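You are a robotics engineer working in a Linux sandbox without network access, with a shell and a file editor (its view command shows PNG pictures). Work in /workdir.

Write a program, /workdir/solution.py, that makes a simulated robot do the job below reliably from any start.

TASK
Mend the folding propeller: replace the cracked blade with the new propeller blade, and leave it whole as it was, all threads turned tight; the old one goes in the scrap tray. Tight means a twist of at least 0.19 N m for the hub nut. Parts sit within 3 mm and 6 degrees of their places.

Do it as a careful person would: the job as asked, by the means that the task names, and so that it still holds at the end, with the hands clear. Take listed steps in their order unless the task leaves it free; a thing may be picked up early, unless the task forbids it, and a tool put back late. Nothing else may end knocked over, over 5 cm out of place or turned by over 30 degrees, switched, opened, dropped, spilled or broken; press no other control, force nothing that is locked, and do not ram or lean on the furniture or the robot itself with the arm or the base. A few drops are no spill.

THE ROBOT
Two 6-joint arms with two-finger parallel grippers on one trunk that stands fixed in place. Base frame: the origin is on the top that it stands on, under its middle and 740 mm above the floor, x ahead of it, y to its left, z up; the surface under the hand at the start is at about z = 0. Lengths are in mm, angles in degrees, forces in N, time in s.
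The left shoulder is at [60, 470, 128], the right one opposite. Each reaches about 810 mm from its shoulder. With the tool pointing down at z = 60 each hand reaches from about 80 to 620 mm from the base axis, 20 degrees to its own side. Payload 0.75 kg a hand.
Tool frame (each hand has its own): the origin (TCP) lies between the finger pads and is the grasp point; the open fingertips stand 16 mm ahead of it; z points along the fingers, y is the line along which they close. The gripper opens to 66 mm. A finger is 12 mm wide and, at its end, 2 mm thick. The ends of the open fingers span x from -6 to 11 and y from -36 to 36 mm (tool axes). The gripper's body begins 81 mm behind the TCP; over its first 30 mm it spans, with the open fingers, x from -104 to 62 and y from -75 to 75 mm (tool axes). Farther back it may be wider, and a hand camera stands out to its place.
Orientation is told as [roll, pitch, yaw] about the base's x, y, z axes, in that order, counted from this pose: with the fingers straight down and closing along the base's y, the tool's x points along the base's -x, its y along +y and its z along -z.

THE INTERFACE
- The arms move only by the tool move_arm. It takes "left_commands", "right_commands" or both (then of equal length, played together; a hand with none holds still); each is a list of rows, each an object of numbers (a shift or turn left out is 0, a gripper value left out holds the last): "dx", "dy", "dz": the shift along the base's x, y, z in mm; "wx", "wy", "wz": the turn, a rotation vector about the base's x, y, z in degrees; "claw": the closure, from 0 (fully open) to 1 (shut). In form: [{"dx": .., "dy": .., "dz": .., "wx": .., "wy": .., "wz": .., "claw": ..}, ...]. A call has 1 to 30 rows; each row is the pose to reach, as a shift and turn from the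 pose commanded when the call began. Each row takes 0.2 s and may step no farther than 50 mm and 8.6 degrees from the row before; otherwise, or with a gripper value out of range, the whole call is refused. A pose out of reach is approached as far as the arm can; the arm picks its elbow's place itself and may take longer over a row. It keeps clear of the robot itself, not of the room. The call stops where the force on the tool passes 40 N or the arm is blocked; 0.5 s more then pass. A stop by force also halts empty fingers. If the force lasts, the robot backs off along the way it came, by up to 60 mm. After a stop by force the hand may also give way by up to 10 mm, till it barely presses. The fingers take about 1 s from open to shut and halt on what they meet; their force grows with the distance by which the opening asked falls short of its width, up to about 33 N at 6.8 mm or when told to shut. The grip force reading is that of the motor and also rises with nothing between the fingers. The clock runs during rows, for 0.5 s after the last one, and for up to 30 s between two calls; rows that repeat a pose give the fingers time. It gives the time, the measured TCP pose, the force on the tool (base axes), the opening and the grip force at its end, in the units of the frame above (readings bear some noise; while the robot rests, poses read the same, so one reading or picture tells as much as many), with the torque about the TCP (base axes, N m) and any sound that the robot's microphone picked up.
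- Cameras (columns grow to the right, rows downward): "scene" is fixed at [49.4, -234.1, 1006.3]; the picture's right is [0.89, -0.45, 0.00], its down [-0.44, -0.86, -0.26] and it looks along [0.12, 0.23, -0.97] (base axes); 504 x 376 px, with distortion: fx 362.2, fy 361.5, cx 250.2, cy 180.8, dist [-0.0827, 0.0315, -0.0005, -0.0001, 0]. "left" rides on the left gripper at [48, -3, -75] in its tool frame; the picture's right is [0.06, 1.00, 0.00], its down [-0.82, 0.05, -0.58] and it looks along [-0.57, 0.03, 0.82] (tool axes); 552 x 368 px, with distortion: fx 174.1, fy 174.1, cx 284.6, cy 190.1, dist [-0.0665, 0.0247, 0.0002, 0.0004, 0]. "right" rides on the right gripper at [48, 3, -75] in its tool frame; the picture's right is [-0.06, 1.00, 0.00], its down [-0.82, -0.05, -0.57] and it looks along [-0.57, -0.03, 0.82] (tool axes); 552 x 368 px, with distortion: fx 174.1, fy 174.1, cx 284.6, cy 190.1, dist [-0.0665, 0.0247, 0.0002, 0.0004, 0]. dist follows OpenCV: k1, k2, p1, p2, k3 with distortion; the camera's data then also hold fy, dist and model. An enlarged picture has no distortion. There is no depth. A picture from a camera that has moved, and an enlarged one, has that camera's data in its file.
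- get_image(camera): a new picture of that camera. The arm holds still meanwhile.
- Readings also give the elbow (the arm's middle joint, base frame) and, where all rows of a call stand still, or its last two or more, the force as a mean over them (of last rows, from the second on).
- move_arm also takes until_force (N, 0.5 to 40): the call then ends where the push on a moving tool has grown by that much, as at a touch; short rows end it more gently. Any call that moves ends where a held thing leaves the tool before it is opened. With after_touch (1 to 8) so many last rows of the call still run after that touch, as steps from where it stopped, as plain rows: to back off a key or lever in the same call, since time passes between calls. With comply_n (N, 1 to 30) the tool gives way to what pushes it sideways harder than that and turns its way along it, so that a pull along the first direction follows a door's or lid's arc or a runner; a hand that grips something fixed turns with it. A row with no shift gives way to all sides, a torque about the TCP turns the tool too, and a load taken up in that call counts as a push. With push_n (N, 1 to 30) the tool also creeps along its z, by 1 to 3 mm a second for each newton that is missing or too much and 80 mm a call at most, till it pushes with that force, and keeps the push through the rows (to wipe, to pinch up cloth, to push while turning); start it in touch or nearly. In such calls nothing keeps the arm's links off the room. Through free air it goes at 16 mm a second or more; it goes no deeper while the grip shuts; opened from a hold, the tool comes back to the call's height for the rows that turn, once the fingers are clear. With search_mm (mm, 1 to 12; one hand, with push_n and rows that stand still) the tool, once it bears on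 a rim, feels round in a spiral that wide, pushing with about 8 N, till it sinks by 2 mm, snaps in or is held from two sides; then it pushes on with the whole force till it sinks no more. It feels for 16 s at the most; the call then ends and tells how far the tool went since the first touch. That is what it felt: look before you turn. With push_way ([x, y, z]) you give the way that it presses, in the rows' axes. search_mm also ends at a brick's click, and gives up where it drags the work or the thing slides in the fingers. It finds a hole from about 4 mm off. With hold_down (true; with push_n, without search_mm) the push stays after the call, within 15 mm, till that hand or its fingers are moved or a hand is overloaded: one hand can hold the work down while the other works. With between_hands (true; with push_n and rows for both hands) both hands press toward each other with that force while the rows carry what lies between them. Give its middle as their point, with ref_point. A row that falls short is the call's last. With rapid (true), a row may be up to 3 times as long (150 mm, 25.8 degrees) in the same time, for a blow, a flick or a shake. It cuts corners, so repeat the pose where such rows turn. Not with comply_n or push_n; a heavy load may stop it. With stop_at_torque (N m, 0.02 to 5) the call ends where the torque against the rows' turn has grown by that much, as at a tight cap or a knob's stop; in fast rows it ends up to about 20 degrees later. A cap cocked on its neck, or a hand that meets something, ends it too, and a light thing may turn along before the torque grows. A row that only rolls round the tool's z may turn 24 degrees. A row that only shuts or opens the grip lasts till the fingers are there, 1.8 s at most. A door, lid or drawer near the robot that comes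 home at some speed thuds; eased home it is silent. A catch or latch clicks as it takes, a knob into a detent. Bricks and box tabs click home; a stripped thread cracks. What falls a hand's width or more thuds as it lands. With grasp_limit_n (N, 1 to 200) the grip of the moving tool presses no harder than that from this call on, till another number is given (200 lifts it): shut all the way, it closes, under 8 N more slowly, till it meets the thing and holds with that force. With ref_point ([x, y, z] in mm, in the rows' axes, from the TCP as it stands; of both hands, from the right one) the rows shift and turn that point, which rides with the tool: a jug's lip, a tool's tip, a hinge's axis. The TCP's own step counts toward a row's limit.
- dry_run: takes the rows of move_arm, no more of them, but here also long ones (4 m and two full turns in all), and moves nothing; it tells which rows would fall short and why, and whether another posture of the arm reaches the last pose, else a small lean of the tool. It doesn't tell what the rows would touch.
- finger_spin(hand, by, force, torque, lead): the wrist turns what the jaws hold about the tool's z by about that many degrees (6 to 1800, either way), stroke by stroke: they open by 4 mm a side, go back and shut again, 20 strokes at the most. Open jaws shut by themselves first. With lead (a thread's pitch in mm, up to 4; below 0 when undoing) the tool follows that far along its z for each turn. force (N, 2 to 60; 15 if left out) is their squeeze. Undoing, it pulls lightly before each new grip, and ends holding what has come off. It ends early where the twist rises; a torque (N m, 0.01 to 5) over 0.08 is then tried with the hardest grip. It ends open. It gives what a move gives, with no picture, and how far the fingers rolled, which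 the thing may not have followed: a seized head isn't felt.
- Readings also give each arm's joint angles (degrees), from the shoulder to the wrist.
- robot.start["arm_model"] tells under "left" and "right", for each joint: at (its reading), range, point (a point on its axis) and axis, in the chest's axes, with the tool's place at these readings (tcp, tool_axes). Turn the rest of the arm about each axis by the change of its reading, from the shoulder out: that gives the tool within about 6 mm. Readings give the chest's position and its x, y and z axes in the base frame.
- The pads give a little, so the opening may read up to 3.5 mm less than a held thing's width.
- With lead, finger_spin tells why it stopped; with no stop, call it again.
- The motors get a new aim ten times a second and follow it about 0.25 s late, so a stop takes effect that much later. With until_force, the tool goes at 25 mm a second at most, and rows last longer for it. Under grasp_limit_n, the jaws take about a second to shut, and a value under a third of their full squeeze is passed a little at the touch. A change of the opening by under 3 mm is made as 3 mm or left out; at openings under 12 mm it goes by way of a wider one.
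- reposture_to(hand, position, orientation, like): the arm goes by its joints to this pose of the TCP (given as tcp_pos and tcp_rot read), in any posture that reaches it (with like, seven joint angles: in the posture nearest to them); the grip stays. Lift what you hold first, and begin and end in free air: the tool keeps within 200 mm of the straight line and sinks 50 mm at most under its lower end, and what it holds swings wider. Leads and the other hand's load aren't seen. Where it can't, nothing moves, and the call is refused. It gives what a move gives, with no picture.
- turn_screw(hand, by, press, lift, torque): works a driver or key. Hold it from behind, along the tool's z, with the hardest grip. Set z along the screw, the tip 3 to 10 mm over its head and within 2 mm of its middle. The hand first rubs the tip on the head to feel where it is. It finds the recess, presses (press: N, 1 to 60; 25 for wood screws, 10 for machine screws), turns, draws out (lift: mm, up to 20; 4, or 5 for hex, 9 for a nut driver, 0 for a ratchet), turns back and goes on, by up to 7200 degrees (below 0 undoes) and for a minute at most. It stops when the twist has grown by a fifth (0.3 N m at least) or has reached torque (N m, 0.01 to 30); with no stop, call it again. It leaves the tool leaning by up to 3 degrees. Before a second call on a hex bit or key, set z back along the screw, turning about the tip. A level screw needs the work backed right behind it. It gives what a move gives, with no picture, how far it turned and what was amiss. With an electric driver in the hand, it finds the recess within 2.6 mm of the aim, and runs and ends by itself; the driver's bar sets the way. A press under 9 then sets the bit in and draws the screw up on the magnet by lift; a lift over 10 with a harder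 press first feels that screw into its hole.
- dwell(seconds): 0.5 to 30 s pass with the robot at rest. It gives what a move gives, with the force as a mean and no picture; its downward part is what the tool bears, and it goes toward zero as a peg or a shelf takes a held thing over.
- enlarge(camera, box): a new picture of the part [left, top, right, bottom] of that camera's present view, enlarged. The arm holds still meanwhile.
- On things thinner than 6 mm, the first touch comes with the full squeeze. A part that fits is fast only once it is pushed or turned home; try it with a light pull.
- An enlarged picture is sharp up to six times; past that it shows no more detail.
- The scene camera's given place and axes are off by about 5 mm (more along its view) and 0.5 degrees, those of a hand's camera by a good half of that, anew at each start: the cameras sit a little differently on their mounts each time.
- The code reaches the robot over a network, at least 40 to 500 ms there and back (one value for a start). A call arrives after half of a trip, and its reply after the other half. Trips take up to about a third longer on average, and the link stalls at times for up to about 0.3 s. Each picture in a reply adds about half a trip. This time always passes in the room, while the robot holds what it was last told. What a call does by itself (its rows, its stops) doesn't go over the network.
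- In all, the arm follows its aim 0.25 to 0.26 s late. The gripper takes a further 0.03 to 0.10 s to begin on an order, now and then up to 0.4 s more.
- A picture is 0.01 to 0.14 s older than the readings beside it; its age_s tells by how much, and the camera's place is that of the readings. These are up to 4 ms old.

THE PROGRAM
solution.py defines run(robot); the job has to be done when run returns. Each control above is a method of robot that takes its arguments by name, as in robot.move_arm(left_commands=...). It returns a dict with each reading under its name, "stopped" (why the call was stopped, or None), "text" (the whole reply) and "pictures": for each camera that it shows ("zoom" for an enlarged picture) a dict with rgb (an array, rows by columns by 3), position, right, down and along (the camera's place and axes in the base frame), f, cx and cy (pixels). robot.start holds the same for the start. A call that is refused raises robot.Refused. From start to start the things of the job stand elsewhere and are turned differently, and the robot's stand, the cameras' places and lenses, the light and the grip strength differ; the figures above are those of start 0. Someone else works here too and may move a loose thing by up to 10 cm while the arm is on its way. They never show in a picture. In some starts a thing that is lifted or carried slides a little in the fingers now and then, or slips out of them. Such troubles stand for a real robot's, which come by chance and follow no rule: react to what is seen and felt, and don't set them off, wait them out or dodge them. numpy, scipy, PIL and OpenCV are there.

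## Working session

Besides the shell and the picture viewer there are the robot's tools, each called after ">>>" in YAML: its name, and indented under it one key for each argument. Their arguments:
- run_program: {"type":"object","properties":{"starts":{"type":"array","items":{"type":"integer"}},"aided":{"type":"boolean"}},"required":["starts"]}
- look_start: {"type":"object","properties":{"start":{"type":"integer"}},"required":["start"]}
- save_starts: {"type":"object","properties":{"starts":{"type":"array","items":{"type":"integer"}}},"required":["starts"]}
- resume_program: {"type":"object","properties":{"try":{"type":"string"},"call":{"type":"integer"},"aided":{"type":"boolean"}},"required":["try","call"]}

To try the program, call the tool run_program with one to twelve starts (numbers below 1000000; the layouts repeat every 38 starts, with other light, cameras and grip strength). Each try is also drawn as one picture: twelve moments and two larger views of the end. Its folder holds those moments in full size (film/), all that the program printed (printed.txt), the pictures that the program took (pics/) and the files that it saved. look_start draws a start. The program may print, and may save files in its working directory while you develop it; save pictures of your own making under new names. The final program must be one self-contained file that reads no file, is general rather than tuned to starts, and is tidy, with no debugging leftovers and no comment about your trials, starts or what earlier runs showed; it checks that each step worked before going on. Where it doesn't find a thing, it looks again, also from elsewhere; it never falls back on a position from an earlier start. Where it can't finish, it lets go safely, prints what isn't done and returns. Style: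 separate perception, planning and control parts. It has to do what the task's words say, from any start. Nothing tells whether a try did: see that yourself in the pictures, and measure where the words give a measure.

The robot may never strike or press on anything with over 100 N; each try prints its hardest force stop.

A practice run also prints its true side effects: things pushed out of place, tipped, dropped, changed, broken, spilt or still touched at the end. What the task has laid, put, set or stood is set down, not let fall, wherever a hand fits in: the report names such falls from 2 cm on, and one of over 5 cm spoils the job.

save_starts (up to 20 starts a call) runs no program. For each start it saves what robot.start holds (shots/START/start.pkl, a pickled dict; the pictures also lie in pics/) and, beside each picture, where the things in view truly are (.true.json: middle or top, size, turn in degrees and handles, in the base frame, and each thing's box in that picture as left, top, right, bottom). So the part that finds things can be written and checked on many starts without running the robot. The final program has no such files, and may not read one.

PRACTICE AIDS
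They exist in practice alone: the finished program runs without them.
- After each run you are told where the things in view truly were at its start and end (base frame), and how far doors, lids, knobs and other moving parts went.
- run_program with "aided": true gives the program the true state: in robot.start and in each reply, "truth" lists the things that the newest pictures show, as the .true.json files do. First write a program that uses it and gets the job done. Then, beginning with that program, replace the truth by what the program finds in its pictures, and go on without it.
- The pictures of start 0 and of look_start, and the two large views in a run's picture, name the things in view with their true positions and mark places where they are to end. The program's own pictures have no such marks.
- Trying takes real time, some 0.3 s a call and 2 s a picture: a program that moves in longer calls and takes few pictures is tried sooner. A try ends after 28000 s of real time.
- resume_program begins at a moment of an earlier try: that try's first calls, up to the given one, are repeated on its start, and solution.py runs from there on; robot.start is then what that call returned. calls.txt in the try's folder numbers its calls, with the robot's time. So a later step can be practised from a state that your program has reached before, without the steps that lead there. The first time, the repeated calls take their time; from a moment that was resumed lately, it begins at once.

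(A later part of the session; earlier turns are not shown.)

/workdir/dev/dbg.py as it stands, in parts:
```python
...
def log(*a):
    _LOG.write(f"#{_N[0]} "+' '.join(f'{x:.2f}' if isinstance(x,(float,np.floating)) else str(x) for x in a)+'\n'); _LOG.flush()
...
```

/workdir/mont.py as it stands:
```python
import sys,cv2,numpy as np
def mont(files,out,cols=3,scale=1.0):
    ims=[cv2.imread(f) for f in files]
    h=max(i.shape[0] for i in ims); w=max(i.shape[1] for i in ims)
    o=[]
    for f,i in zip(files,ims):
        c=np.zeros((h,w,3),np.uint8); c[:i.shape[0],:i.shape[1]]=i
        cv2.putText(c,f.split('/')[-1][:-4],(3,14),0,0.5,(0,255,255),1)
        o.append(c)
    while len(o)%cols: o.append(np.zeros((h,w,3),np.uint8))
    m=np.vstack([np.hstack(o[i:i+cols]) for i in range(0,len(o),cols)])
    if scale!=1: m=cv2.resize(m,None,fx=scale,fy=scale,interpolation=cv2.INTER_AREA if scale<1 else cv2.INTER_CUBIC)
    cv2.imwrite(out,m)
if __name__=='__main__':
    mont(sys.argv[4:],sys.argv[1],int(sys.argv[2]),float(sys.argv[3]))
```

View /workdir/start0/pics/000_scene.png

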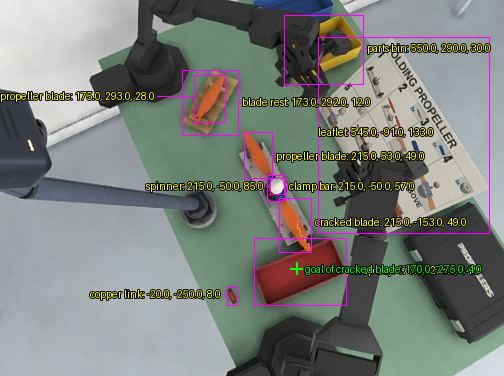

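```bash
cd /workdir; for s in 5 6 7 3; do echo == $s; awk '/===== fit the new blade/{f=1} /===== fit the clamp bar/{f=0} f' runs/021_start$s/log.txt | grep -E "grip|load new|truth new|truth prop|line up|slid|miss|pressed|TROUBLE" | cut -c1-200; done
```

```text
== 5
#161 grip new blade left [20.5  0.  17.5  0.   0.   0. ] 0.15
#176 load new blade [19.06  0.05 18.07  0.24 -0.13  0.17] [-0.44  0.05  0.74  0.17 -0.08  0.45] 0.86 255 [0.03 0.03 0.14 0.32 0.14 0.08]
#179 load new blade [19.04  0.02 18.63  0.2  -0.26  0.14] [-0.01 -0.03  0.56 -0.04 -0.13 -0.03] 0.60 179 [0.06 0.05 0.19 0.48 0.87 0.46]
#182 load new blade [18.85 -0.12 18.46  1.18 -2.73 -0.61] [-0.2  -0.14 -0.17  0.98 -2.47 -0.73] 0.54 159 [0.1  0.05 0.21 0.53 1.01 0.31]
#191 load new blade [18.65 -0.28 18.26  2.67 -4.68 -1.33] [-0.2  -0.16 -0.19  1.45 -1.97 -0.62] 0.52 155 [0.12 0.06 0.21 0.61 1.17 0.34]
#191 line up [ 0.7  -1.93  0.23  0.24 -1.63 -0.85]
#194 load new blade [18.16 -0.32 18.32  3.28 -7.97 -2.26] [-0.49 -0.04  0.05  0.51 -3.31 -0.86] 0.52 153 [0.12 0.06 0.22 0.59 1.19 0.35]
#194 line up [ 0.48  0.58  0.59  3.69 -0.23 -1.06]
#202 load new blade [ 17.82  -0.43  18.96   3.51 -10.58  -2.77] [-0.34 -0.11  0.65  0.11 -2.61 -0.47] 0.52 153 [0.11 0.07 0.22 0.61 1.03 0.31]
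#202 line up [-0.06  0.63 -1.82  2.1  -0.22 -0.24]
#210 load new blade [ 17.61  -0.6   20.55   3.39 -11.05  -2.25] [-0.2  -0.17  1.58 -0.14 -0.46  0.5 ] 0.68 203 [0.08 0.07 0.22 0.6  0.65 0.19]
#210 line up [ 0.52  0.66  0.72 -0.15 -0.83  0.23]
#213 load new blade [ 17.43  -0.72  21.66   3.38 -11.63  -1.61] [-0.19 -0.12  1.11 -0.03 -0.58  0.64] 0.74 221 [0.11 0.08 0.24 0.72 0.87 0.22]
#213 slid left [170.77 -52.55  69.69   2.87  11.53 -91.17] F [2.8, -17.2, 1.2] T [0.2, 0.12, 0.14] w 16.40 g 33.30 t 315.70
#213    miss [-0.07 -0.19  3.06  0.17 -0.25  0.4 ]
#214 pressed left [170.75 -52.36  63.86   3.17  11.54 -90.82] F [2.1, -16.6, 19.7] T [0.48, 0.39, 0.1] w 16.40 g 33.20 t 318.50
#214    miss [-0.03 -0.39 -1.12  0.16  0.05  0.11]
== 6
#162 grip new blade left [20.5  0.  17.5  0.   0.   0. ] 0.00
#178 load new blade [22.23  0.28 18.33 -0.07 -0.07  0.48] [-0.25  0.28  0.03  0.44 -0.19  0.5 ] 0.84 249 [0.02 0.03 0.11 0.28 0.13 0.07]
#181 load new blade [22.07  0.18 18.84 -0.23 -0.53  0.19] [-0.16 -0.1   0.52 -0.17 -0.46 -0.29] 0.62 184 [0.07 0.05 0.18 0.49 0.79 0.3 ]
#184 load new blade [22.01  0.04 18.69  0.74 -1.83 -0.26] [-0.05 -0.14 -0.15  0.98 -1.3  -0.44] 0.56 166 [0.08 0.05 0.19 0.5  0.86 0.35]
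#190 load new blade [21.67 -0.04 18.23  1.29 -5.08 -0.24] [-0.34 -0.08 -0.46  0.53 -3.26  0.05] 0.46 138 [0.1  0.07 0.19 0.6  1.02 0.95]
#190 line up [ 0.14  0.08 -1.01  2.68 -0.33 -0.07]
#198 load new blade [21.63 -0.05 17.98  1.4  -5.96 -0.39] [-0.04 -0.01 -0.25  0.1  -0.88 -0.14] 0.49 146 [0.1  0.07 0.19 0.61 1.03 0.93]
#198 line up [ 0.01 -2.44  0.26 -0.37  0.28 -0.2 ]
#202 load new blade [21.35 -0.14 18.09  2.03 -7.79 -0.44] [-0.28 -0.1   0.11  0.62 -1.84  0.03] 0.50 148 [0.14 0.1  0.2  0.84 1.26 0.95]
#202 line up [-0.11  0.71  0.76  2.13 -0.38 -0.07]
#210 load new blade [21.05 -0.51 18.96  3.27 -8.04 -0.33] [-0.29 -0.37  0.87  1.23 -0.26  0.27] 0.55 164 [0.11 0.08 0.21 0.73 1.   0.93]
#210 line up [ 1.74 -0.25  0.58 -0.46 -1.43  0.04]
#213 load new blade [20.57 -0.36 20.98  3.   -9.14 -1.17] [-0.48  0.15  2.02 -0.28 -1.1  -0.88] 0.67 201 [0.07 0.09 0.23 0.74 0.56 0.24]
#213 slid left [163.9   52.87  68.45   3.21   8.61 -89.93] F [0.8, -2.9, 6.5] T [0.38, 0.13, 0.01] w 17.70 g 33.40 t 351.10
#213    miss [ 0.23  0.5   4.2   0.59  0.35 -0.9 ]
#214 pressed left [163.89  53.08  63.66   3.     8.82 -90.95] F [-0.7, 3.0, 12.8] T [0.4, 0.07, 0.05] w 17.70 g 33.10 t 354.50
#214    miss [-0.1   0.23 -1.09  0.37  0.14  0.09]
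== 7
#164 grip new blade left [20.5  0.  17.5  0.   0.   0. ] 0.44
#179 load new blade [19.64 -0.05 17.95 -0.18  0.36 -0.16] [-0.98 -0.05  1.01 -0.08  0.2  -0.12] 0.93 274 [0.03 0.03 0.12 0.29 0.08 0.05]
#182 load new blade [19.26 -0.1  18.91 -0.03 -1.8  -0.72] [-0.38 -0.05  0.96  0.13 -2.17 -0.56] 0.65 192 [0.07 0.05 0.2  0.48 0.86 0.3 ]
#185 load new blade [19.33 -0.23 18.35  0.83 -5.02 -0.72] [ 0.07 -0.13 -0.56  0.82 -3.23  0.05] 0.47 140 [0.12 0.07 0.23 0.65 1.17 0.95]
#190 load new blade [19.24 -0.27 18.43  1.29 -5.19 -0.83] [-0.08 -0.04  0.08  0.46 -0.18 -0.06] 0.47 138 [0.1  0.07 0.23 0.62 1.03 0.95]
#190 line up [ 0.26 -0.33 -0.07 -0.26 -0.42 -0.  ]
#193 load new blade [19.18 -0.23 18.41  1.25 -5.08 -0.94] [-0.06  0.04 -0.03 -0.04  0.11 -0.12] 0.45 134 [0.11 0.08 0.22 0.69 1.05 0.9 ]
#193 slid left [221.74 -46.34  74.26   1.37   5.32 -90.29] F [2.5, -4.1, 0.7] T [0.29, 0.14, -0.03] w 16.60 g 33.20 t 303.00
#193    miss [ 0.06  0.36 -2.71 -0.22  0.2  -0.11]
#203 load new blade [19.09 -0.37 18.3   2.12 -7.6  -0.99] [-0.09 -0.14 -0.11  0.82 -2.53  0.05] 0.48 142 [0.12 0.09 0.25 0.74 1.11 0.96]
#203 line up [-0.27  0.05 -0.74  2.43 -0.93 -0.12]
#211 load new blade [18.73 -0.26 18.85  1.84 -8.84 -1.2 ] [-0.36  0.1   0.56 -0.3  -1.23 -0.25] 0.52 155 [0.09 0.06 0.22 0.56 0.98 0.92]
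#211 line up [-0.94 -0.25  0.85  0.42  0.52 -0.02]
#219 load new blade [18.57 -0.39 19.55  2.35 -9.05 -1.1 ] [-0.16 -0.13  0.7   0.5  -0.22  0.18] 0.53 156 [0.08 0.06 0.22 0.57 0.93 0.95]
#219 line up [ 0.09  1.14 -0.07  0.85 -0.11  0.18]
#227 load new blade [18.86 -0.34 18.86  1.59 -8.75 -1.  ] [ 0.29  0.05 -0.69 -0.74  0.31 -0.02] 0.44 130 [0.1  0.06 0.22 0.54 1.12 0.94]
#227 line up [ 0.07 -3.14  1.22 -0.53  0.69 -0.14]
#230 load new blade [18.85 -0.32 19.74  1.58 -5.06 -0.91] [-0.02  0.03  0.89  0.06  3.69  0.09] 0.60 147 [0.32 0.11 0.25 0.88 2.03 0.58]
#230 slid left [221.87 -48.    72.72   1.5    8.64 -90.24] F [-8.1, 29.7, 3.8] T [-0.18, -0.18, 0.0] w 16.80 g 32.90 t 335.70
#230    miss [-0.04  1.23 -1.03 -3.56  0.01 -0.11]
#231 pressed left [221.78 -46.05  63.57   1.92   4.85 -90.38] F [5.0, -21.1, 8.0] T [0.52, 0.11, 0.04] w 16.60 g 32.80 t 339.00
#231    miss [-0.14  0.43 -0.49  0.24  0.41  0.06]
== 3
#162 grip new blade left [20.5  0.  17.5  0.   0.   0. ] 0.00
#178 load new blade [21.41 -0.1  16.56  0.24 -0.23 -0.24] [ 0.25 -0.1  -0.78  0.19 -0.13 -0.29] 0.84 250 [0.03 0.03 0.13 0.3  0.15 0.06]
#181 load new blade [21.37 -0.18 16.78  0.18 -0.26 -0.37] [-0.04 -0.08  0.22 -0.07 -0.03 -0.13] 0.72 214 [0.05 0.05 0.19 0.46 0.28 0.1 ]
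#184 load new blade [21.35 -0.11 16.78 -0.27 -0.36 -0.3 ] [-0.02  0.07 -0.   -0.45 -0.1   0.07] 0.63 188 [0.07 0.05 0.2  0.5  0.32 0.11]
#193 load new blade [21.34 -0.14 16.73 -0.25 -0.19 -0.3 ] [-0.02 -0.03 -0.05  0.03  0.17  0.  ] 0.68 200 [0.06 0.05 0.21 0.48 0.3  0.1 ]
#193 line up [ 0.09  1.7  -2.47  0.13 -0.3  -0.07]
#201 load new blade [21.35 -0.1  16.66 -0.39 -0.13 -0.26] [ 0.01  0.04 -0.08 -0.14  0.06  0.04] 0.64 188 [0.06 0.05 0.2  0.48 0.29 0.1 ]
#201 line up [-0.86  0.27  0.3   0.13  0.22 -0.28]
#207 load new blade [21.31 -0.13 16.7  -0.27 -0.06 -0.25] [-0.04 -0.03  0.04  0.12  0.08  0.01] 0.67 198 [0.06 0.05 0.2  0.49 0.3  0.11]
#207 line up [ 0.02  0.18  0.05  0.19 -0.18 -0.18]
#210 load new blade [21.24 -0.19 16.6   0.25 -0.33 -0.31] [-0.06 -0.06 -0.11  0.51 -0.27 -0.06] 0.51 151 [0.08 0.06 0.23 0.59 0.45 0.16]
#210 slid left [218.95  12.7   64.83  -0.19   0.73 -91.13] F [-1.9, 9.5, 2.0] T [0.09, 0.11, 0.04] w 17.40 g 32.70 t 313.50
#210    miss [ 0.06 -0.45  6.49 -0.41 -0.43  0.08]
#211 pressed left [218.9   11.97  60.99   0.42   0.57 -91.2 ] F [4.6, -10.5, 18.3] T [0.39, 0.44, 0.0] w 17.40 g 33.00 t 316.00
#211    miss [-0.09  0.33  0.4  -0.24  0.17  0.15]
```

```bash
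cd /workdir; python3 dev/mont.py /tmp/m.png 3 1 runs/021_start5/v176_load.png runs/021_start5/v179_load.png runs/021_start5/v182_load.png runs/021_start5/v194_load.png runs/021_start5/v202_load.png runs/021_start5/v213_load.png 2>&1 || python3 mont.py /tmp/m.png 3 1 runs/021_start5/v176_load.png runs/021_start5/v179_load.png runs/021_start5/v182_load.png runs/021_start5/v194_load.png runs/021_start5/v202_load.png runs/021_start5/v213_load.png; grep -A1 "load new" runs/021_start5/log.txt | grep truth
```

```text
python3.13: can't open file '/workdir/dev/mont.py': [Errno 2] No such file or directory
```

View /tmp/m.png

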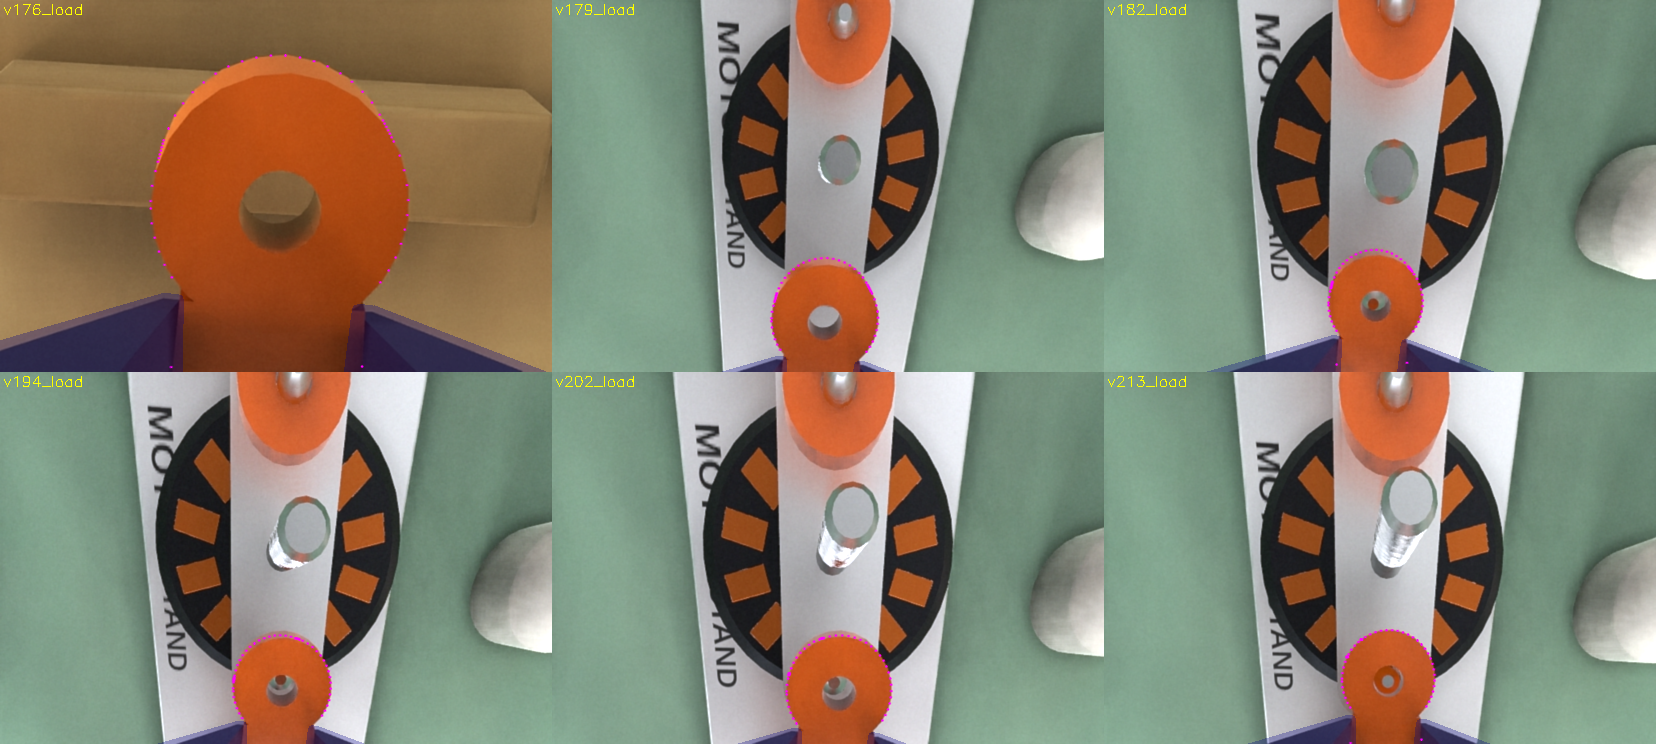

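```bash
cd /workdir; cat dev/pic.py; grep -n "get_image\|enlarge" runs/021_start5/calls.txt | sed -n '1,400p' | awk -F: '$1>170 && $1<215' | cut -c1-120; cd dev; python3 pic.py 021_start5:175,178,181,193,201,212 
```

```text
import pickle,sys,cv2,numpy as np
out=[]
for a in sys.argv[1:]:
    D,n=a.split(':'); R=pickle.load(open(f'/workdir/runs/{D}/rec.pkl','rb'))
    for n in n.split(','):
        for k,v in R[int(n)][2]['pictures'].items():
            im=cv2.imdecode(np.frombuffer(v['rgb'],np.uint8),1)[:,:,::-1]; c=np.zeros((376,560,3),np.uint8); c[:im.shape[0],:im.shape[1]]=im[:376,:560]
            cv2.putText(c,f'{D} {n} {k}',(3,14),0,0.5,(0,255,255),1); out.append(c)
while len(out)%3: out.append(np.zeros_like(out[0]))
cv2.imwrite('/tmp/m.png',np.vstack([np.hstack(out[i:i+3]) for i in range(0,len(out),3)]))
175:175 282.2 s get_image
176:176 282.5 s enlarge
178:178 288.2 s get_image
179:179 288.4 s enlarge
181:181 290.8 s get_image
182:182 291.1 s enlarge
190:190 298.5 s get_image
191:191 298.7 s enlarge
193:193 300.2 s get_image
194:194 300.5 s enlarge
201:201 306.5 s get_image
202:202 306.8 s enlarge
209:209 312.9 s get_image
210:210 313.2 s enlarge
212:212 315.9 s get_image
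213:213 316.2 s enlarge
```

View /tmp/m.png

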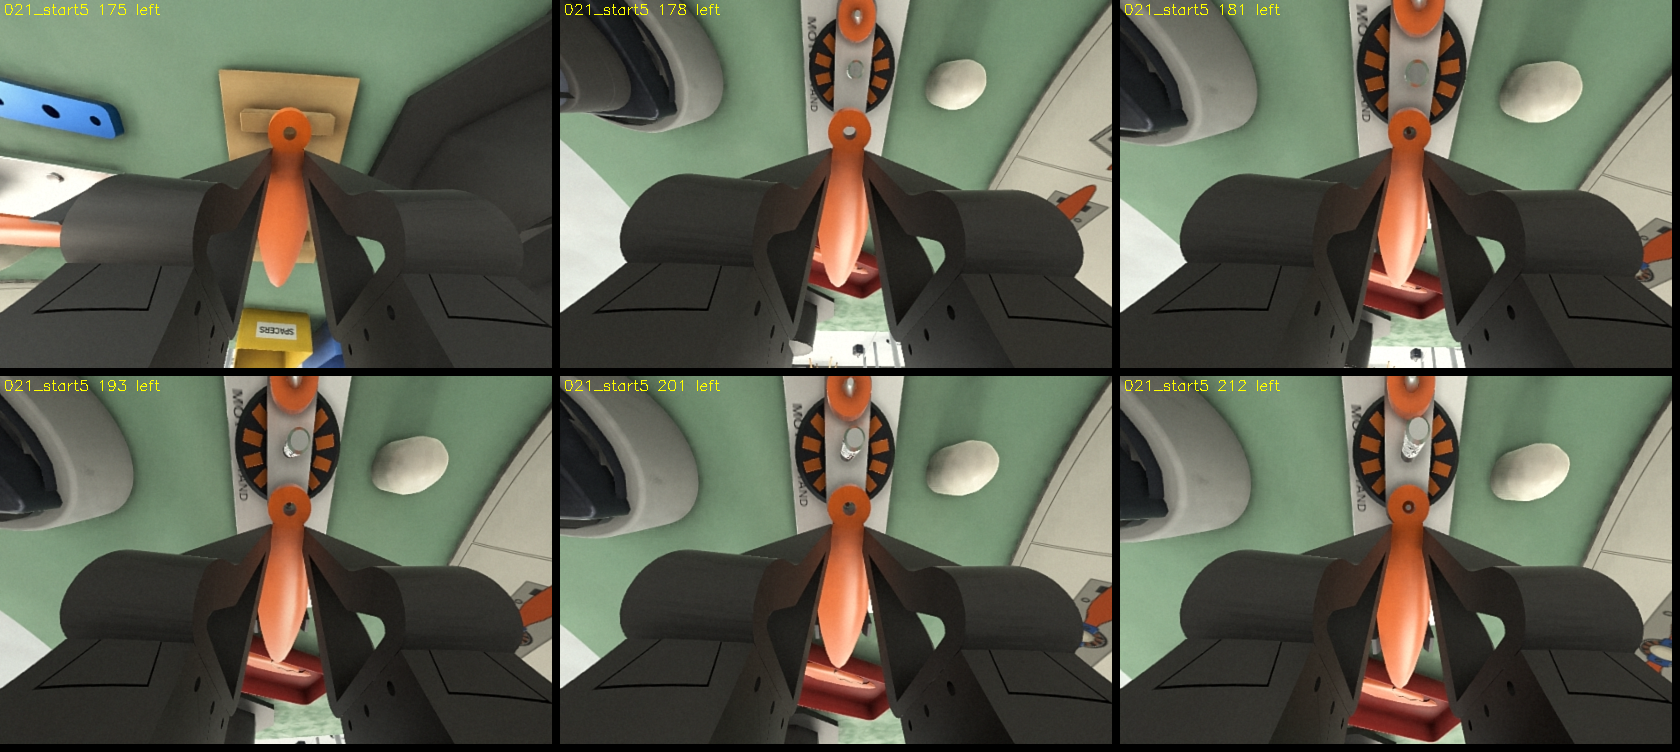

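```bash
cd /workdir; cat > /tmp/a.py <<'E'
import re,glob,numpy as np,collections
D=collections.defaultdict(list)
for f in sorted(glob.glob('runs/021_*/log.txt')):
    for l in open(f):
        m=re.match(r'#(\d+) load (.*?) \[(.*?)\] \[(.*?)\] (\S+) (\d+) \[(.*?)\]',l)
        if m:
            a=[np.array(m[i].split(),float) for i in (3,4,7)]
            D[m[2]].append(np.r_[a[0],a[1],float(m[5]),a[2]])
np.set_printoptions(precision=2,suppress=True,linewidth=200)
for k,v in D.items():
    v=np.array(v); print(k,len(v))
    print(' pose pct',np.percentile(v[:,3:6],[2,25,50,75,98],axis=0).T)
    print(' step pct',np.percentile(v[:,6:12],[2,25,50,75,98],axis=0).T)
    print(' support',np.percentile(v[:,12],[2,25,50,75,98]),' doubt',np.percentile(v[:,16:19],[2,25,50,75,98],axis=0).T)
E
python3 /tmp/a.py
```

```text
spinner 83
 pose pct [[ -0.85  -0.53  -0.21   0.04   0.44]
 [-14.11  -0.24   0.59   1.56   4.32]
 [ -0.47  -0.13  -0.02   0.1    0.37]]
 step pct [[-0.49 -0.15  0.01  0.08  0.49]
 [-0.08 -0.01  0.    0.03  0.18]
 [-0.98 -0.21 -0.01  0.45  1.3 ]
 [-0.44 -0.17 -0.03  0.07  0.31]
 [-3.01 -0.3  -0.04  0.43  1.53]
 [-0.01  0.    0.    0.    0.03]]
 support [0.41 0.55 0.61 0.79 0.94]  doubt [[0.11 0.16 0.23 0.27 0.49]
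 [0.12 0.37 0.57 0.76 1.02]
 [1.17 1.49 1.67 1.77 2.24]]
hub nut 79
 pose pct [[-1.04 -0.38 -0.18 -0.01  0.47]
 [-0.92 -0.2   0.29  0.69  1.41]
 [-0.47 -0.16  0.02  0.3   0.88]]
 step pct [[-0.58 -0.1   0.1   0.28  0.75]
 [-0.11 -0.03  0.01  0.06  0.19]
 [-1.11 -0.38 -0.11  0.09  0.82]
 [-0.46 -0.14 -0.02  0.1   0.38]
 [-0.84 -0.2   0.08  0.36  0.97]
 [-0.01  0.    0.    0.    0.01]]
 support [0.34 0.4  0.43 0.76 0.87]  doubt [[0.28 0.33 0.64 0.67 0.79]
 [0.39 0.47 0.7  0.77 0.92]
 [0.15 0.18 0.31 0.36 0.42]]
clamp bar 95
 pose pct [[-0.61  0.01  0.41  0.85  5.27]
 [-1.03 -0.15  0.46  1.4   2.72]
 [-0.36 -0.13 -0.04  0.11  0.27]]
 step pct [[-0.84 -0.06  0.    0.05  0.67]
 [-0.2  -0.06 -0.02  0.    0.16]
 [-0.34 -0.03  0.02  0.2   1.33]
 [-0.82 -0.01  0.17  0.38  1.17]
 [-1.49 -0.12  0.06  0.4   1.5 ]
 [-0.25 -0.02  0.    0.02  0.15]]
 support [0.64 0.73 0.77 0.79 0.86]  doubt [[0.44 0.5  0.53 0.59 0.79]
 [0.2  0.22 0.24 0.26 0.33]
 [0.05 0.05 0.05 0.06 0.06]]
cracked blade 29
 pose pct [[  -0.14    0.17    0.26    0.39    0.72]
 [  -7.73   -0.49    0.29    1.08    6.02]
 [-179.88 -179.57  179.5   179.64  179.97]]
 step pct [[-1.73  0.    0.19  0.59  3.75]
 [-0.39 -0.1   0.02  0.07  0.35]
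 [-4.22 -0.24  0.06  0.32  2.13]
 [-0.26 -0.17 -0.08  0.01  0.19]
 [-3.92 -0.42 -0.2   0.57  3.99]
 [-0.65 -0.28 -0.12  0.01  0.66]]
 support [0.68 0.73 0.78 0.91 0.95]  doubt [[0.38 0.49 0.69 0.76 0.82]
 [0.25 0.3  0.37 0.45 0.55]
 [0.08 0.09 0.09 0.1  0.11]]
new blade 82
 pose pct [[ -1.1   -0.25   0.05   0.76   3.38]
 [-10.76  -2.14  -0.34   7.82  17.16]
 [ -2.36  -0.69  -0.34   0.16   1.42]]
 step pct [[-1.49 -0.21 -0.05 -0.    0.27]
 [-0.35 -0.1  -0.01  0.04  0.28]
 [-0.61 -0.07  0.04  0.55  1.36]
 [-0.78 -0.12  0.1   0.3   1.25]
 [-3.24 -0.53 -0.18  0.06  1.06]
 [-1.02 -0.24  0.    0.06  0.55]]
 support [0.42 0.54 0.61 0.67 0.93]  doubt [[0.29 0.48 0.54 0.6  0.79]
 [0.09 0.42 0.96 1.61 2.3 ]
 [0.06 0.16 0.34 0.92 0.95]]
```

```bash
cd /workdir; for s in 9 6 34; do echo == $s; awk '/===== press the spinner/{f=1} f' runs/021_start$s/log.txt | grep -vE "bearing|find|fit \[|truth" | cut -c1-200; done
```

```text
== 9
#412 ===== press the spinner on 574.60
#419 close spinner [127.27   6.28  -1.11   0.13  -0.05 -89.8 ] [ 0.15 -0.21 -0.91  0.14 -0.    0.  ] 0.86 301 [0.07 0.06 0.16 0.24 0.2  1.54]
#426 shut on spinner left [126.95   3.33  26.49   0.29  -0.24 -89.85] F [0.9, -3.3, -0.3] T [-0.01, 0.01, -0.01] w 35.20 g 32.90 t 591.90
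#429 load spinner [ 3.4   0.09 27.38  0.07  0.68 -0.06] [ 0.34  0.09 -0.21 -0.09  0.49  0.  ] 0.90 214 [0.04 0.05 0.19 0.13 0.35 1.77]
#432 load spinner [ 3.54  0.04 26.92 -0.34  0.14 -0.06] [ 0.14 -0.05 -0.47 -0.41 -0.54  0.  ] 0.54 129 [0.07 0.05 0.48 0.27 0.78 1.76]
#435 load spinner [ 3.59  0.04 26.57 -0.54 -0.28 -0.05] [ 0.05  0.01 -0.35 -0.2  -0.42  0.  ] 0.54 130 [0.06 0.04 0.48 0.28 0.78 1.64]
#444 load spinner [ 3.6   0.06 26.37 -0.6  -0.57 -0.05] [ 0.01  0.01 -0.2  -0.06 -0.29  0.  ] 0.56 135 [0.06 0.04 0.43 0.27 0.68 1.58]
#444 line up [ 0.56 -1.13  0.75 -0.11 -0.19  0.12]
#452 load spinner [ 3.6   0.07 26.48 -0.6  -0.44 -0.05] [-0.01  0.02  0.11  0.    0.13 -0.  ] 0.59 148 [0.05 0.04 0.33 0.24 0.55 1.69]
#452 line up [-0.07 -0.97 -0.1  -0.45 -0.15 -0.11]
#457 load spinner [ 3.59  0.05 26.37 -0.58 -0.58 -0.05] [-0.   -0.02 -0.11  0.01 -0.14  0.  ] 0.57 141 [0.05 0.04 0.36 0.26 0.6  1.68]
#457 line up [ 0.17  0.08  0.02 -0.11 -0.21 -0.04]
#460 load spinner [ 3.6   0.07 26.28 -0.58 -0.7  -0.05] [ 0.    0.02 -0.09  0.01 -0.11  0.  ] 0.64 160 [0.05 0.04 0.28 0.25 0.47 1.7 ]
#460 slid left [217.78   5.21 104.17  -0.63   0.78 -89.82] F [2.9, -7.3, 5.8] T [0.33, 0.22, -0.01] w 35.20 g 33.40 t 620.00
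#460    miss [ 0.26 -2.43  3.05 -0.09 -0.05 -0.03]
#461 pressed left [217.85   5.97  93.9   -0.54   1.08 -89.84] F [2.8, -4.6, 21.9] T [0.51, 0.13, -0.02] w 35.20 g 33.30 t 623.70
#461    miss [ 0.15 -3.33 -5.7  -0.39  0.04 -0.02]
#462 pressed left [218.03   3.72  90.21  -0.33  -0.02 -89.75] F [0.8, 2.8, 25.8] T [0.7, 0.12, -0.02] w 35.00 g 33.40 t 625.80
#462    miss [-0.12 -0.58 -1.93  0.71  0.25 -0.1 ]
#463 STOPPED move_arm stopped in row 6 (left hand): the force on the tool passed its limit at 40 N (the readings are from after the 
#464 TROUBLE the left arm was stopped: stopped in row 6 (left hand): the force on the tool passed its limit at 40 N (the readings are from after the stop); the commanded pose is now the measured one 6
#470 load spinner [ 4.14  0.37 23.94 -0.75 -7.18  0.02] [ 0.54  0.31 -2.33 -0.18 -6.48  0.06] 0.46 121 [0.07 0.11 0.19 0.31 0.32 1.93]
#473 load spinner [  2.11   0.43  22.81  -1.27 -13.34   0.1 ] [-2.03  0.06 -1.13 -0.5  -6.16 -0.01] 0.70 183 [0.05 0.1  0.12 0.42 0.13 1.48]
#476 load spinner [  1.79   0.31  22.73  -0.91 -14.11   0.12] [-0.32 -0.13 -0.08  0.35 -0.77  0.1 ] 0.66 167 [0.06 0.13 0.15 0.51 0.12 1.12]
#476 line up [ 1.01 -0.91  0.69  0.74 -0.23  0.11]
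#484 load spinner [  1.75   0.26  22.79  -0.82 -14.11   0.12] [-0.03 -0.05  0.05  0.09 -0.    0.02] 0.71 180 [0.05 0.12 0.12 0.49 0.12 1.18]
#484 line up [ 0.05  0.12 -0.32  0.71  0.1  -0.2 ]
#487 load spinner [  1.76   0.25  22.76  -0.77 -14.12   0.12] [ 0.01 -0.01 -0.03  0.05 -0.    0.01] 0.71 178 [0.06 0.12 0.16 0.49 0.12 1.16]
#487 slid left [217.71  -0.17 100.39  -0.95  14.36 -90.08] F [3.1, -4.5, 5.4] T [0.23, 0.17, 0.04] w 34.80 g 33.40 t 649.20
#487    miss [ 0.21 -0.45  2.23 -0.24 -0.18  0.16]
#488 pressed left [218.04  -0.1   83.52  -0.76  14.46 -89.99] F [6.1, -17.2, 14.3] T [0.47, 0.15, 0.0] w 34.80 g 33.00 t 652.90
#488    miss [-0.18 -0.56  0.08 -0.34  0.    0.13]
#489 pressed left [217.91  -0.02  83.65  -0.47  13.65 -89.61] F [8.1, -21.2, 11.4] T [0.65, 0.02, 0.0] w 34.80 g 33.00 t 654.40
#489    miss [-0.11 -0.33  0.05  0.46  0.28 -0.19]
#490 pressed left [217.9   -0.11  83.36  -0.56  13.56 -89.9 ] F [-6.1, 19.3, 11.2] T [0.25, -0.04, 0.03] w 34.80 g 33.00 t 656.30
#490    miss [-0.11 -0.21  0.36  0.56  0.19  0.08]
#491 heard: snap
#491 pressed left [217.69   0.32  82.56  -0.47  13.45 -89.71] F [-1.6, 4.3, 25.6] T [0.56, -0.02, -0.05] w 34.80 g 33.30 t 658.40
#491    miss [ 0.09 -0.6   1.17  0.66  0.28 -0.09]
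#496 seat spinner (62.0,) [-0.08  0.02 60.58 -0.09  0.07 -0.  ] 0.75 244
#496 ===== end 662.90
== 6
#406 ===== press the spinner on 631.30
#413 close spinner [255.97 101.75  -0.07   0.34  -0.38 -90.18] [-0.21  0.32 -0.57  0.2  -0.31  0.  ] 0.53 185 [0.1  0.09 0.27 0.42 0.3  2.41]
#422 shut on spinner left [255.91 100.13  25.32   0.41  -0.65 -90.27] F [-1.4, 3.4, -1.2] T [-0.29, -0.09, -0.02] w 35.10 g 33.00 t 652.90
#425 load spinner [ 1.53  0.09 25.94  0.08  1.48 -0.08] [-0.38  0.09  0.57  0.01  1.21  0.  ] 0.91 208 [0.04 0.04 0.2  0.11 0.42 1.28]
#428 load spinner [ 1.55  0.08 26.47 -0.09  2.66 -0.08] [ 0.03 -0.01  0.53 -0.17  1.18  0.01] 0.55 130 [0.05 0.06 0.26 0.2  0.57 1.72]
#431 load spinner [ 1.55  0.07 26.66 -0.03  3.02 -0.08] [-0.   -0.01  0.19  0.06  0.36 -0.  ] 0.54 129 [0.05 0.06 0.27 0.21 0.62 1.76]
#440 load spinner [ 1.58  0.08 26.74 -0.03  3.29 -0.08] [ 0.03  0.    0.08  0.01  0.27 -0.  ] 0.52 124 [0.06 0.06 0.28 0.23 0.63 1.93]
#440 line up [ 0.79  0.83 -1.13  0.7   0.59  0.07]
#446 load spinner [ 1.54  0.08 26.95  0.05  3.64 -0.08] [-0.04 -0.    0.21  0.08  0.34 -0.  ] 0.53 126 [0.05 0.06 0.29 0.23 0.66 1.76]
#446 line up [ 0.34 -0.25  0.42 -0.01  0.33 -0.26]
#449 load spinner [ 1.61  0.09 26.34  0.17  2.59 -0.08] [ 0.07  0.01 -0.61  0.12 -1.05 -0.01] 0.61 142 [0.05 0.05 0.3  0.22 0.66 1.69]
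#449 slid left [165.13 104.43 105.3   -0.16  -3.26 -90.55] F [0.3, -1.2, 5.5] T [0.41, 0.03, -0.01] w 35.10 g 32.90 t 679.60
#449    miss [-0.15 -1.69  2.09  0.67 -0.34  0.3 ]
#450 pressed left [164.83 103.71  91.9    0.31  -3.06 -90.51] F [2.1, 0.8, 23.0] T [0.45, 0.18, -0.03] w 35.10 g 32.90 t 683.90
#450    miss [-0.06 -1.05 -3.51  0.47  0.13  0.24]
#451 pressed left [164.65 100.99  86.15   0.51  -3.37 -90.35] F [-0.9, 4.6, 19.9] T [0.52, 0.1, -0.12] w 34.80 g 31.80 t 685.90
#451    miss [0.02 1.8  2.24 0.78 0.33 0.06]
#452 heard: snap
#452 pressed left [164.76 101.9   84.75   0.39  -3.07 -90.44] F [-3.5, 8.5, 25.8] T [-0.24, -0.11, -0.03] w 34.80 g 32.10 t 687.70
#452    miss [-0.03  0.76  3.64  0.48  0.22  0.16]
#457 seat spinner (62.0,) [-0.08  0.11 62.24 -0.33 -0.12  0.  ] 0.62 202
#457 ===== end 692.00
== 34
#371 ===== press the spinner on 568.70
#378 close spinner [297.1  -41.31  -0.83   0.11  -0.41  89.81] [-0.09  0.47 -1.2   0.01  0.43  0.  ] 0.93 341 [0.05 0.05 0.16 0.23 0.15 1.54]
#384 shut on spinner right [297.51 -38.93  22.47  -0.13  -0.98  89.94] F [-1.0, -2.5, -0.3] T [0.36, -0.11, 0.0] w 34.80 g 33.00 t 585.50
#387 load spinner [ 2.52  0.01 24.52 -0.55  2.76  0.12] [-0.26  0.01  1.27 -0.32  2.2   0.  ] 0.89 190 [0.05 0.04 0.27 0.13 0.54 1.53]
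#390 load spinner [ 2.95 -0.   24.43 -0.47  3.48  0.11] [ 0.42 -0.02 -0.09  0.08  0.72 -0.01] 0.53 114 [0.13 0.08 0.42 0.22 0.83 2.39]
#393 load spinner [ 2.77  0.05 25.01 -0.61  4.46  0.11] [-0.17  0.06  0.58 -0.14  0.98  0.  ] 0.42 93 [0.1  0.08 0.51 0.32 1.04 2.31]
#402 load spinner [ 3.1  -0.04 24.61 -0.35  4.22  0.11] [ 0.33 -0.09 -0.41  0.25 -0.24 -0.02] 0.51 111 [0.1  0.09 0.41 0.29 0.86 2.18]
#402 line up [-0.83 -0.5   0.6  -0.8   0.99  0.04]
#409 load spinner [ 3.09 -0.05 24.69 -0.38  4.39  0.11] [-0.01 -0.01  0.08 -0.03  0.18  0.  ] 0.53 117 [0.11 0.1  0.4  0.3  0.83 2.18]
#409 line up [-0.3  -0.32 -0.53 -0.2   0.6   0.2 ]
#412 load spinner [ 2.72  0.05 24.96 -0.67  4.28  0.11] [-0.37  0.1   0.27 -0.29 -0.11  0.02] 0.63 139 [0.07 0.06 0.51 0.32 1.04 1.82]
#412 slid right [205.85 -41.54 105.3   -0.24  -4.49  90.14] F [0.5, 1.7, 4.8] T [-0.39, 0.01, 0.01] w 34.80 g 32.70 t 611.20
#412    miss [ 1.65  0.46  0.79 -0.21 -0.44 -0.21]
#413 pressed right [205.59 -40.94  90.42  -0.76  -4.75  89.7 ] F [2.1, 2.1, 16.7] T [-0.43, 0.09, -0.03] w 35.00 g 33.20 t 615.40
#413    miss [ 1.69 -0.25 -3.32 -0.47  0.08  0.27]
#414 pressed right [205.69 -40.04  89.82  -0.88  -5.15  89.9 ] F [-1.0, -1.6, 25.1] T [-0.48, 0.15, -0.09] w 35.00 g 32.50 t 617.40
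#414    miss [ 1.53 -1.33 -2.72 -0.87  0.2   0.09]
#415 heard: snap
#415 pressed right [207.49 -39.43  82.14  -0.86  -4.55  90.19] F [-5.1, -10.7, 21.8] T [0.07, 0.03, 0.03] w 34.80 g 32.70 t 619.50
#415    miss [-0.27 -1.68  4.95 -0.28  0.18 -0.21]
#420 seat spinner (62.0,) [-0.   -0.14 62.83  0.29  0.   -0.  ] 0.53 172
#420 ===== end 623.60
```

```bash
cd /workdir; for s in 0 3 5 10 28 33; do echo == $s; awk '/===== press the spinner/{f=1} f' runs/021_start$s/log.txt | grep -E "slid|miss|pressed|heard" | cut -c1-170; done
```

```text
== 0
#425 slid right [216.6  -56.27 104.27   0.49   0.04  89.73] F [-0.1, -2.1, 3.5] T [-0.18, 0.11, 0.04] w 35.30 g 33.10 t 558.20
#425    miss [ 0.04  0.45  1.7   0.1  -0.27  0.22]
#426 pressed right [216.41 -55.59  88.18   0.02  -0.17  90.2 ] F [2.4, 6.7, 18.1] T [-0.51, 0.24, 0.03] w 35.30 g 32.60 t 561.40
#426    miss [ 0.01 -0.33 -1.2  -0.11  0.2  -0.25]
#427 heard: snap
#427 pressed right [216.34 -56.01  87.03   0.22  -0.47  89.92] F [-0.8, 1.6, 22.7] T [-0.74, 0.01, 0.06] w 35.30 g 32.90 t 563.00
#427    miss [ 0.17 -0.03 -0.04 -0.41 -0.    0.03]
== 3
#407 slid left [220.16  58.83 102.92   0.02  -1.1  -90.63] F [1.2, -4.9, 6.0] T [0.41, 0.03, 0.01] w 35.10 g 32.90 t 565.60
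#407    miss [-0.71 -1.25  2.53  0.49  0.21  0.12]
#408 pressed left [219.31  57.29  86.84  -0.17  -0.78 -90.5 ] F [3.1, -5.3, 13.9] T [0.43, 0.23, 0.07] w 35.10 g 32.20 t 569.40
#408    miss [ 0.22  0.16 -0.4   0.17  0.03 -0.  ]
#409 heard: snap
#409 pressed left [219.31  57.53  85.93  -0.06  -0.88 -90.59] F [2.4, -5.8, 21.9] T [0.56, 0.27, 0.05] w 35.10 g 33.00 t 570.90
#409    miss [ 0.16 -0.04  0.51  0.27  0.14  0.08]
== 5
#450 slid left [171.12  -8.35 106.83  -0.99   1.25 -89.96] F [4.2, -18.6, 2.0] T [0.33, 0.01, -0.03] w 35.10 g 32.60 t 604.80
#450    miss [ 0.64  0.08 -0.27  0.28 -0.18 -0.06]
#451 pressed left [170.88  -8.62  88.66  -0.66   1.46 -89.85] F [0.4, 0.4, 11.3] T [0.14, 0.11, -0.01] w 35.10 g 33.10 t 608.60
#451    miss [ 0.74  0.24 -1.11  0.07  0.14 -0.15]
#452 heard: snap
#452 pressed left [171.28  -8.32  87.88  -0.76   1.35 -89.94] F [0.8, -6.0, 20.8] T [0.65, -0.04, 0.05] w 35.10 g 32.90 t 610.30
#452    miss [ 0.37 -0.01 -0.33  0.17  0.04 -0.07]
== 10
#382 slid right [208.14 -51.39 104.87  -0.46  -2.4   91.21] F [0.3, 1.3, 5.4] T [-0.44, 0.05, -0.01] w 35.10 g 32.80 t 550.50
#382    miss [-1.14  0.3   1.55 -0.36  0.07 -0.4 ]
#383 pressed right [207.35 -50.59  87.07  -0.45  -2.6   90.82] F [0.7, 0.6, 12.8] T [-0.4, 0.2, 0.0] w 35.10 g 33.20 t 554.40
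#383    miss [-0.33 -0.58  0.35 -0.56  0.06 -0.01]
#384 heard: snap
#384 pressed right [206.58 -50.33  85.87  -0.86  -2.63  90.92] F [-1.6, -7.2, 14.1] T [0.12, 0.2, 0.04] w 35.00 g 33.50 t 555.90
#384    miss [ 0.26 -0.87  1.55 -0.59  0.46 -0.1 ]
== 28
#407 slid left [213.66 103.07 104.04  -0.5    0.33 -90.18] F [0.5, -3.4, 5.4] T [0.32, 0.17, 0.0] w 35.00 g 32.90 t 510.50
#407    miss [ 0.25 -0.02  1.54 -0.13 -0.32  0.04]
#408 pressed left [213.56 102.99  87.49  -0.2    0.13 -90.13] F [0.9, -1.3, 14.0] T [0.41, 0.12, -0.07] w 35.00 g 32.60 t 514.00
#408    miss [ 0.22  0.14 -0.9   0.06 -0.03 -0.01]
#409 heard: snap
#409 pressed left [213.19 103.24  86.05  -0.02  -0.08 -90.19] F [-0.7, 1.5, 23.0] T [0.55, 0.04, -0.07] w 35.00 g 32.90 t 515.40
#409    miss [ 0.52 -0.01  0.55  0.28  0.15  0.05]
== 33
#425 slid right [213.9  -47.42 105.12   0.21  -1.39  89.12] F [1.2, 3.2, 6.3] T [-0.36, 0.23, 0.03] w 35.20 g 32.20 t 543.80
#425    miss [ 0.09  0.9   1.84 -0.93  0.26 -0.02]
#426 pressed right [213.56 -46.54  88.71   0.03  -0.81  89.09] F [-2.2, -6.2, 10.0] T [0.06, 0.03, 0.03] w 35.20 g 32.90 t 547.20
#426    miss [ 0.35  0.28 -0.76 -0.35  0.43  0.01]
#427 pressed right [214.26 -45.27  88.35   0.42  -0.89  89.18] F [-8.0, -20.2, 11.3] T [0.23, -0.26, -0.04] w 35.20 g 32.50 t 548.60
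#427    miss [-0.17 -1.02 -0.4  -0.44  0.04 -0.08]
#428 heard: snap
#428 pressed right [213.86 -46.18  87.46   0.43  -0.99  89.09] F [-2.0, -6.6, 26.7] T [-0.52, 0.13, 0.08] w 35.20 g 32.10 t 550.40
#428    miss [ 0.23 -0.16  0.49 -0.54  0.03  0.01]
```

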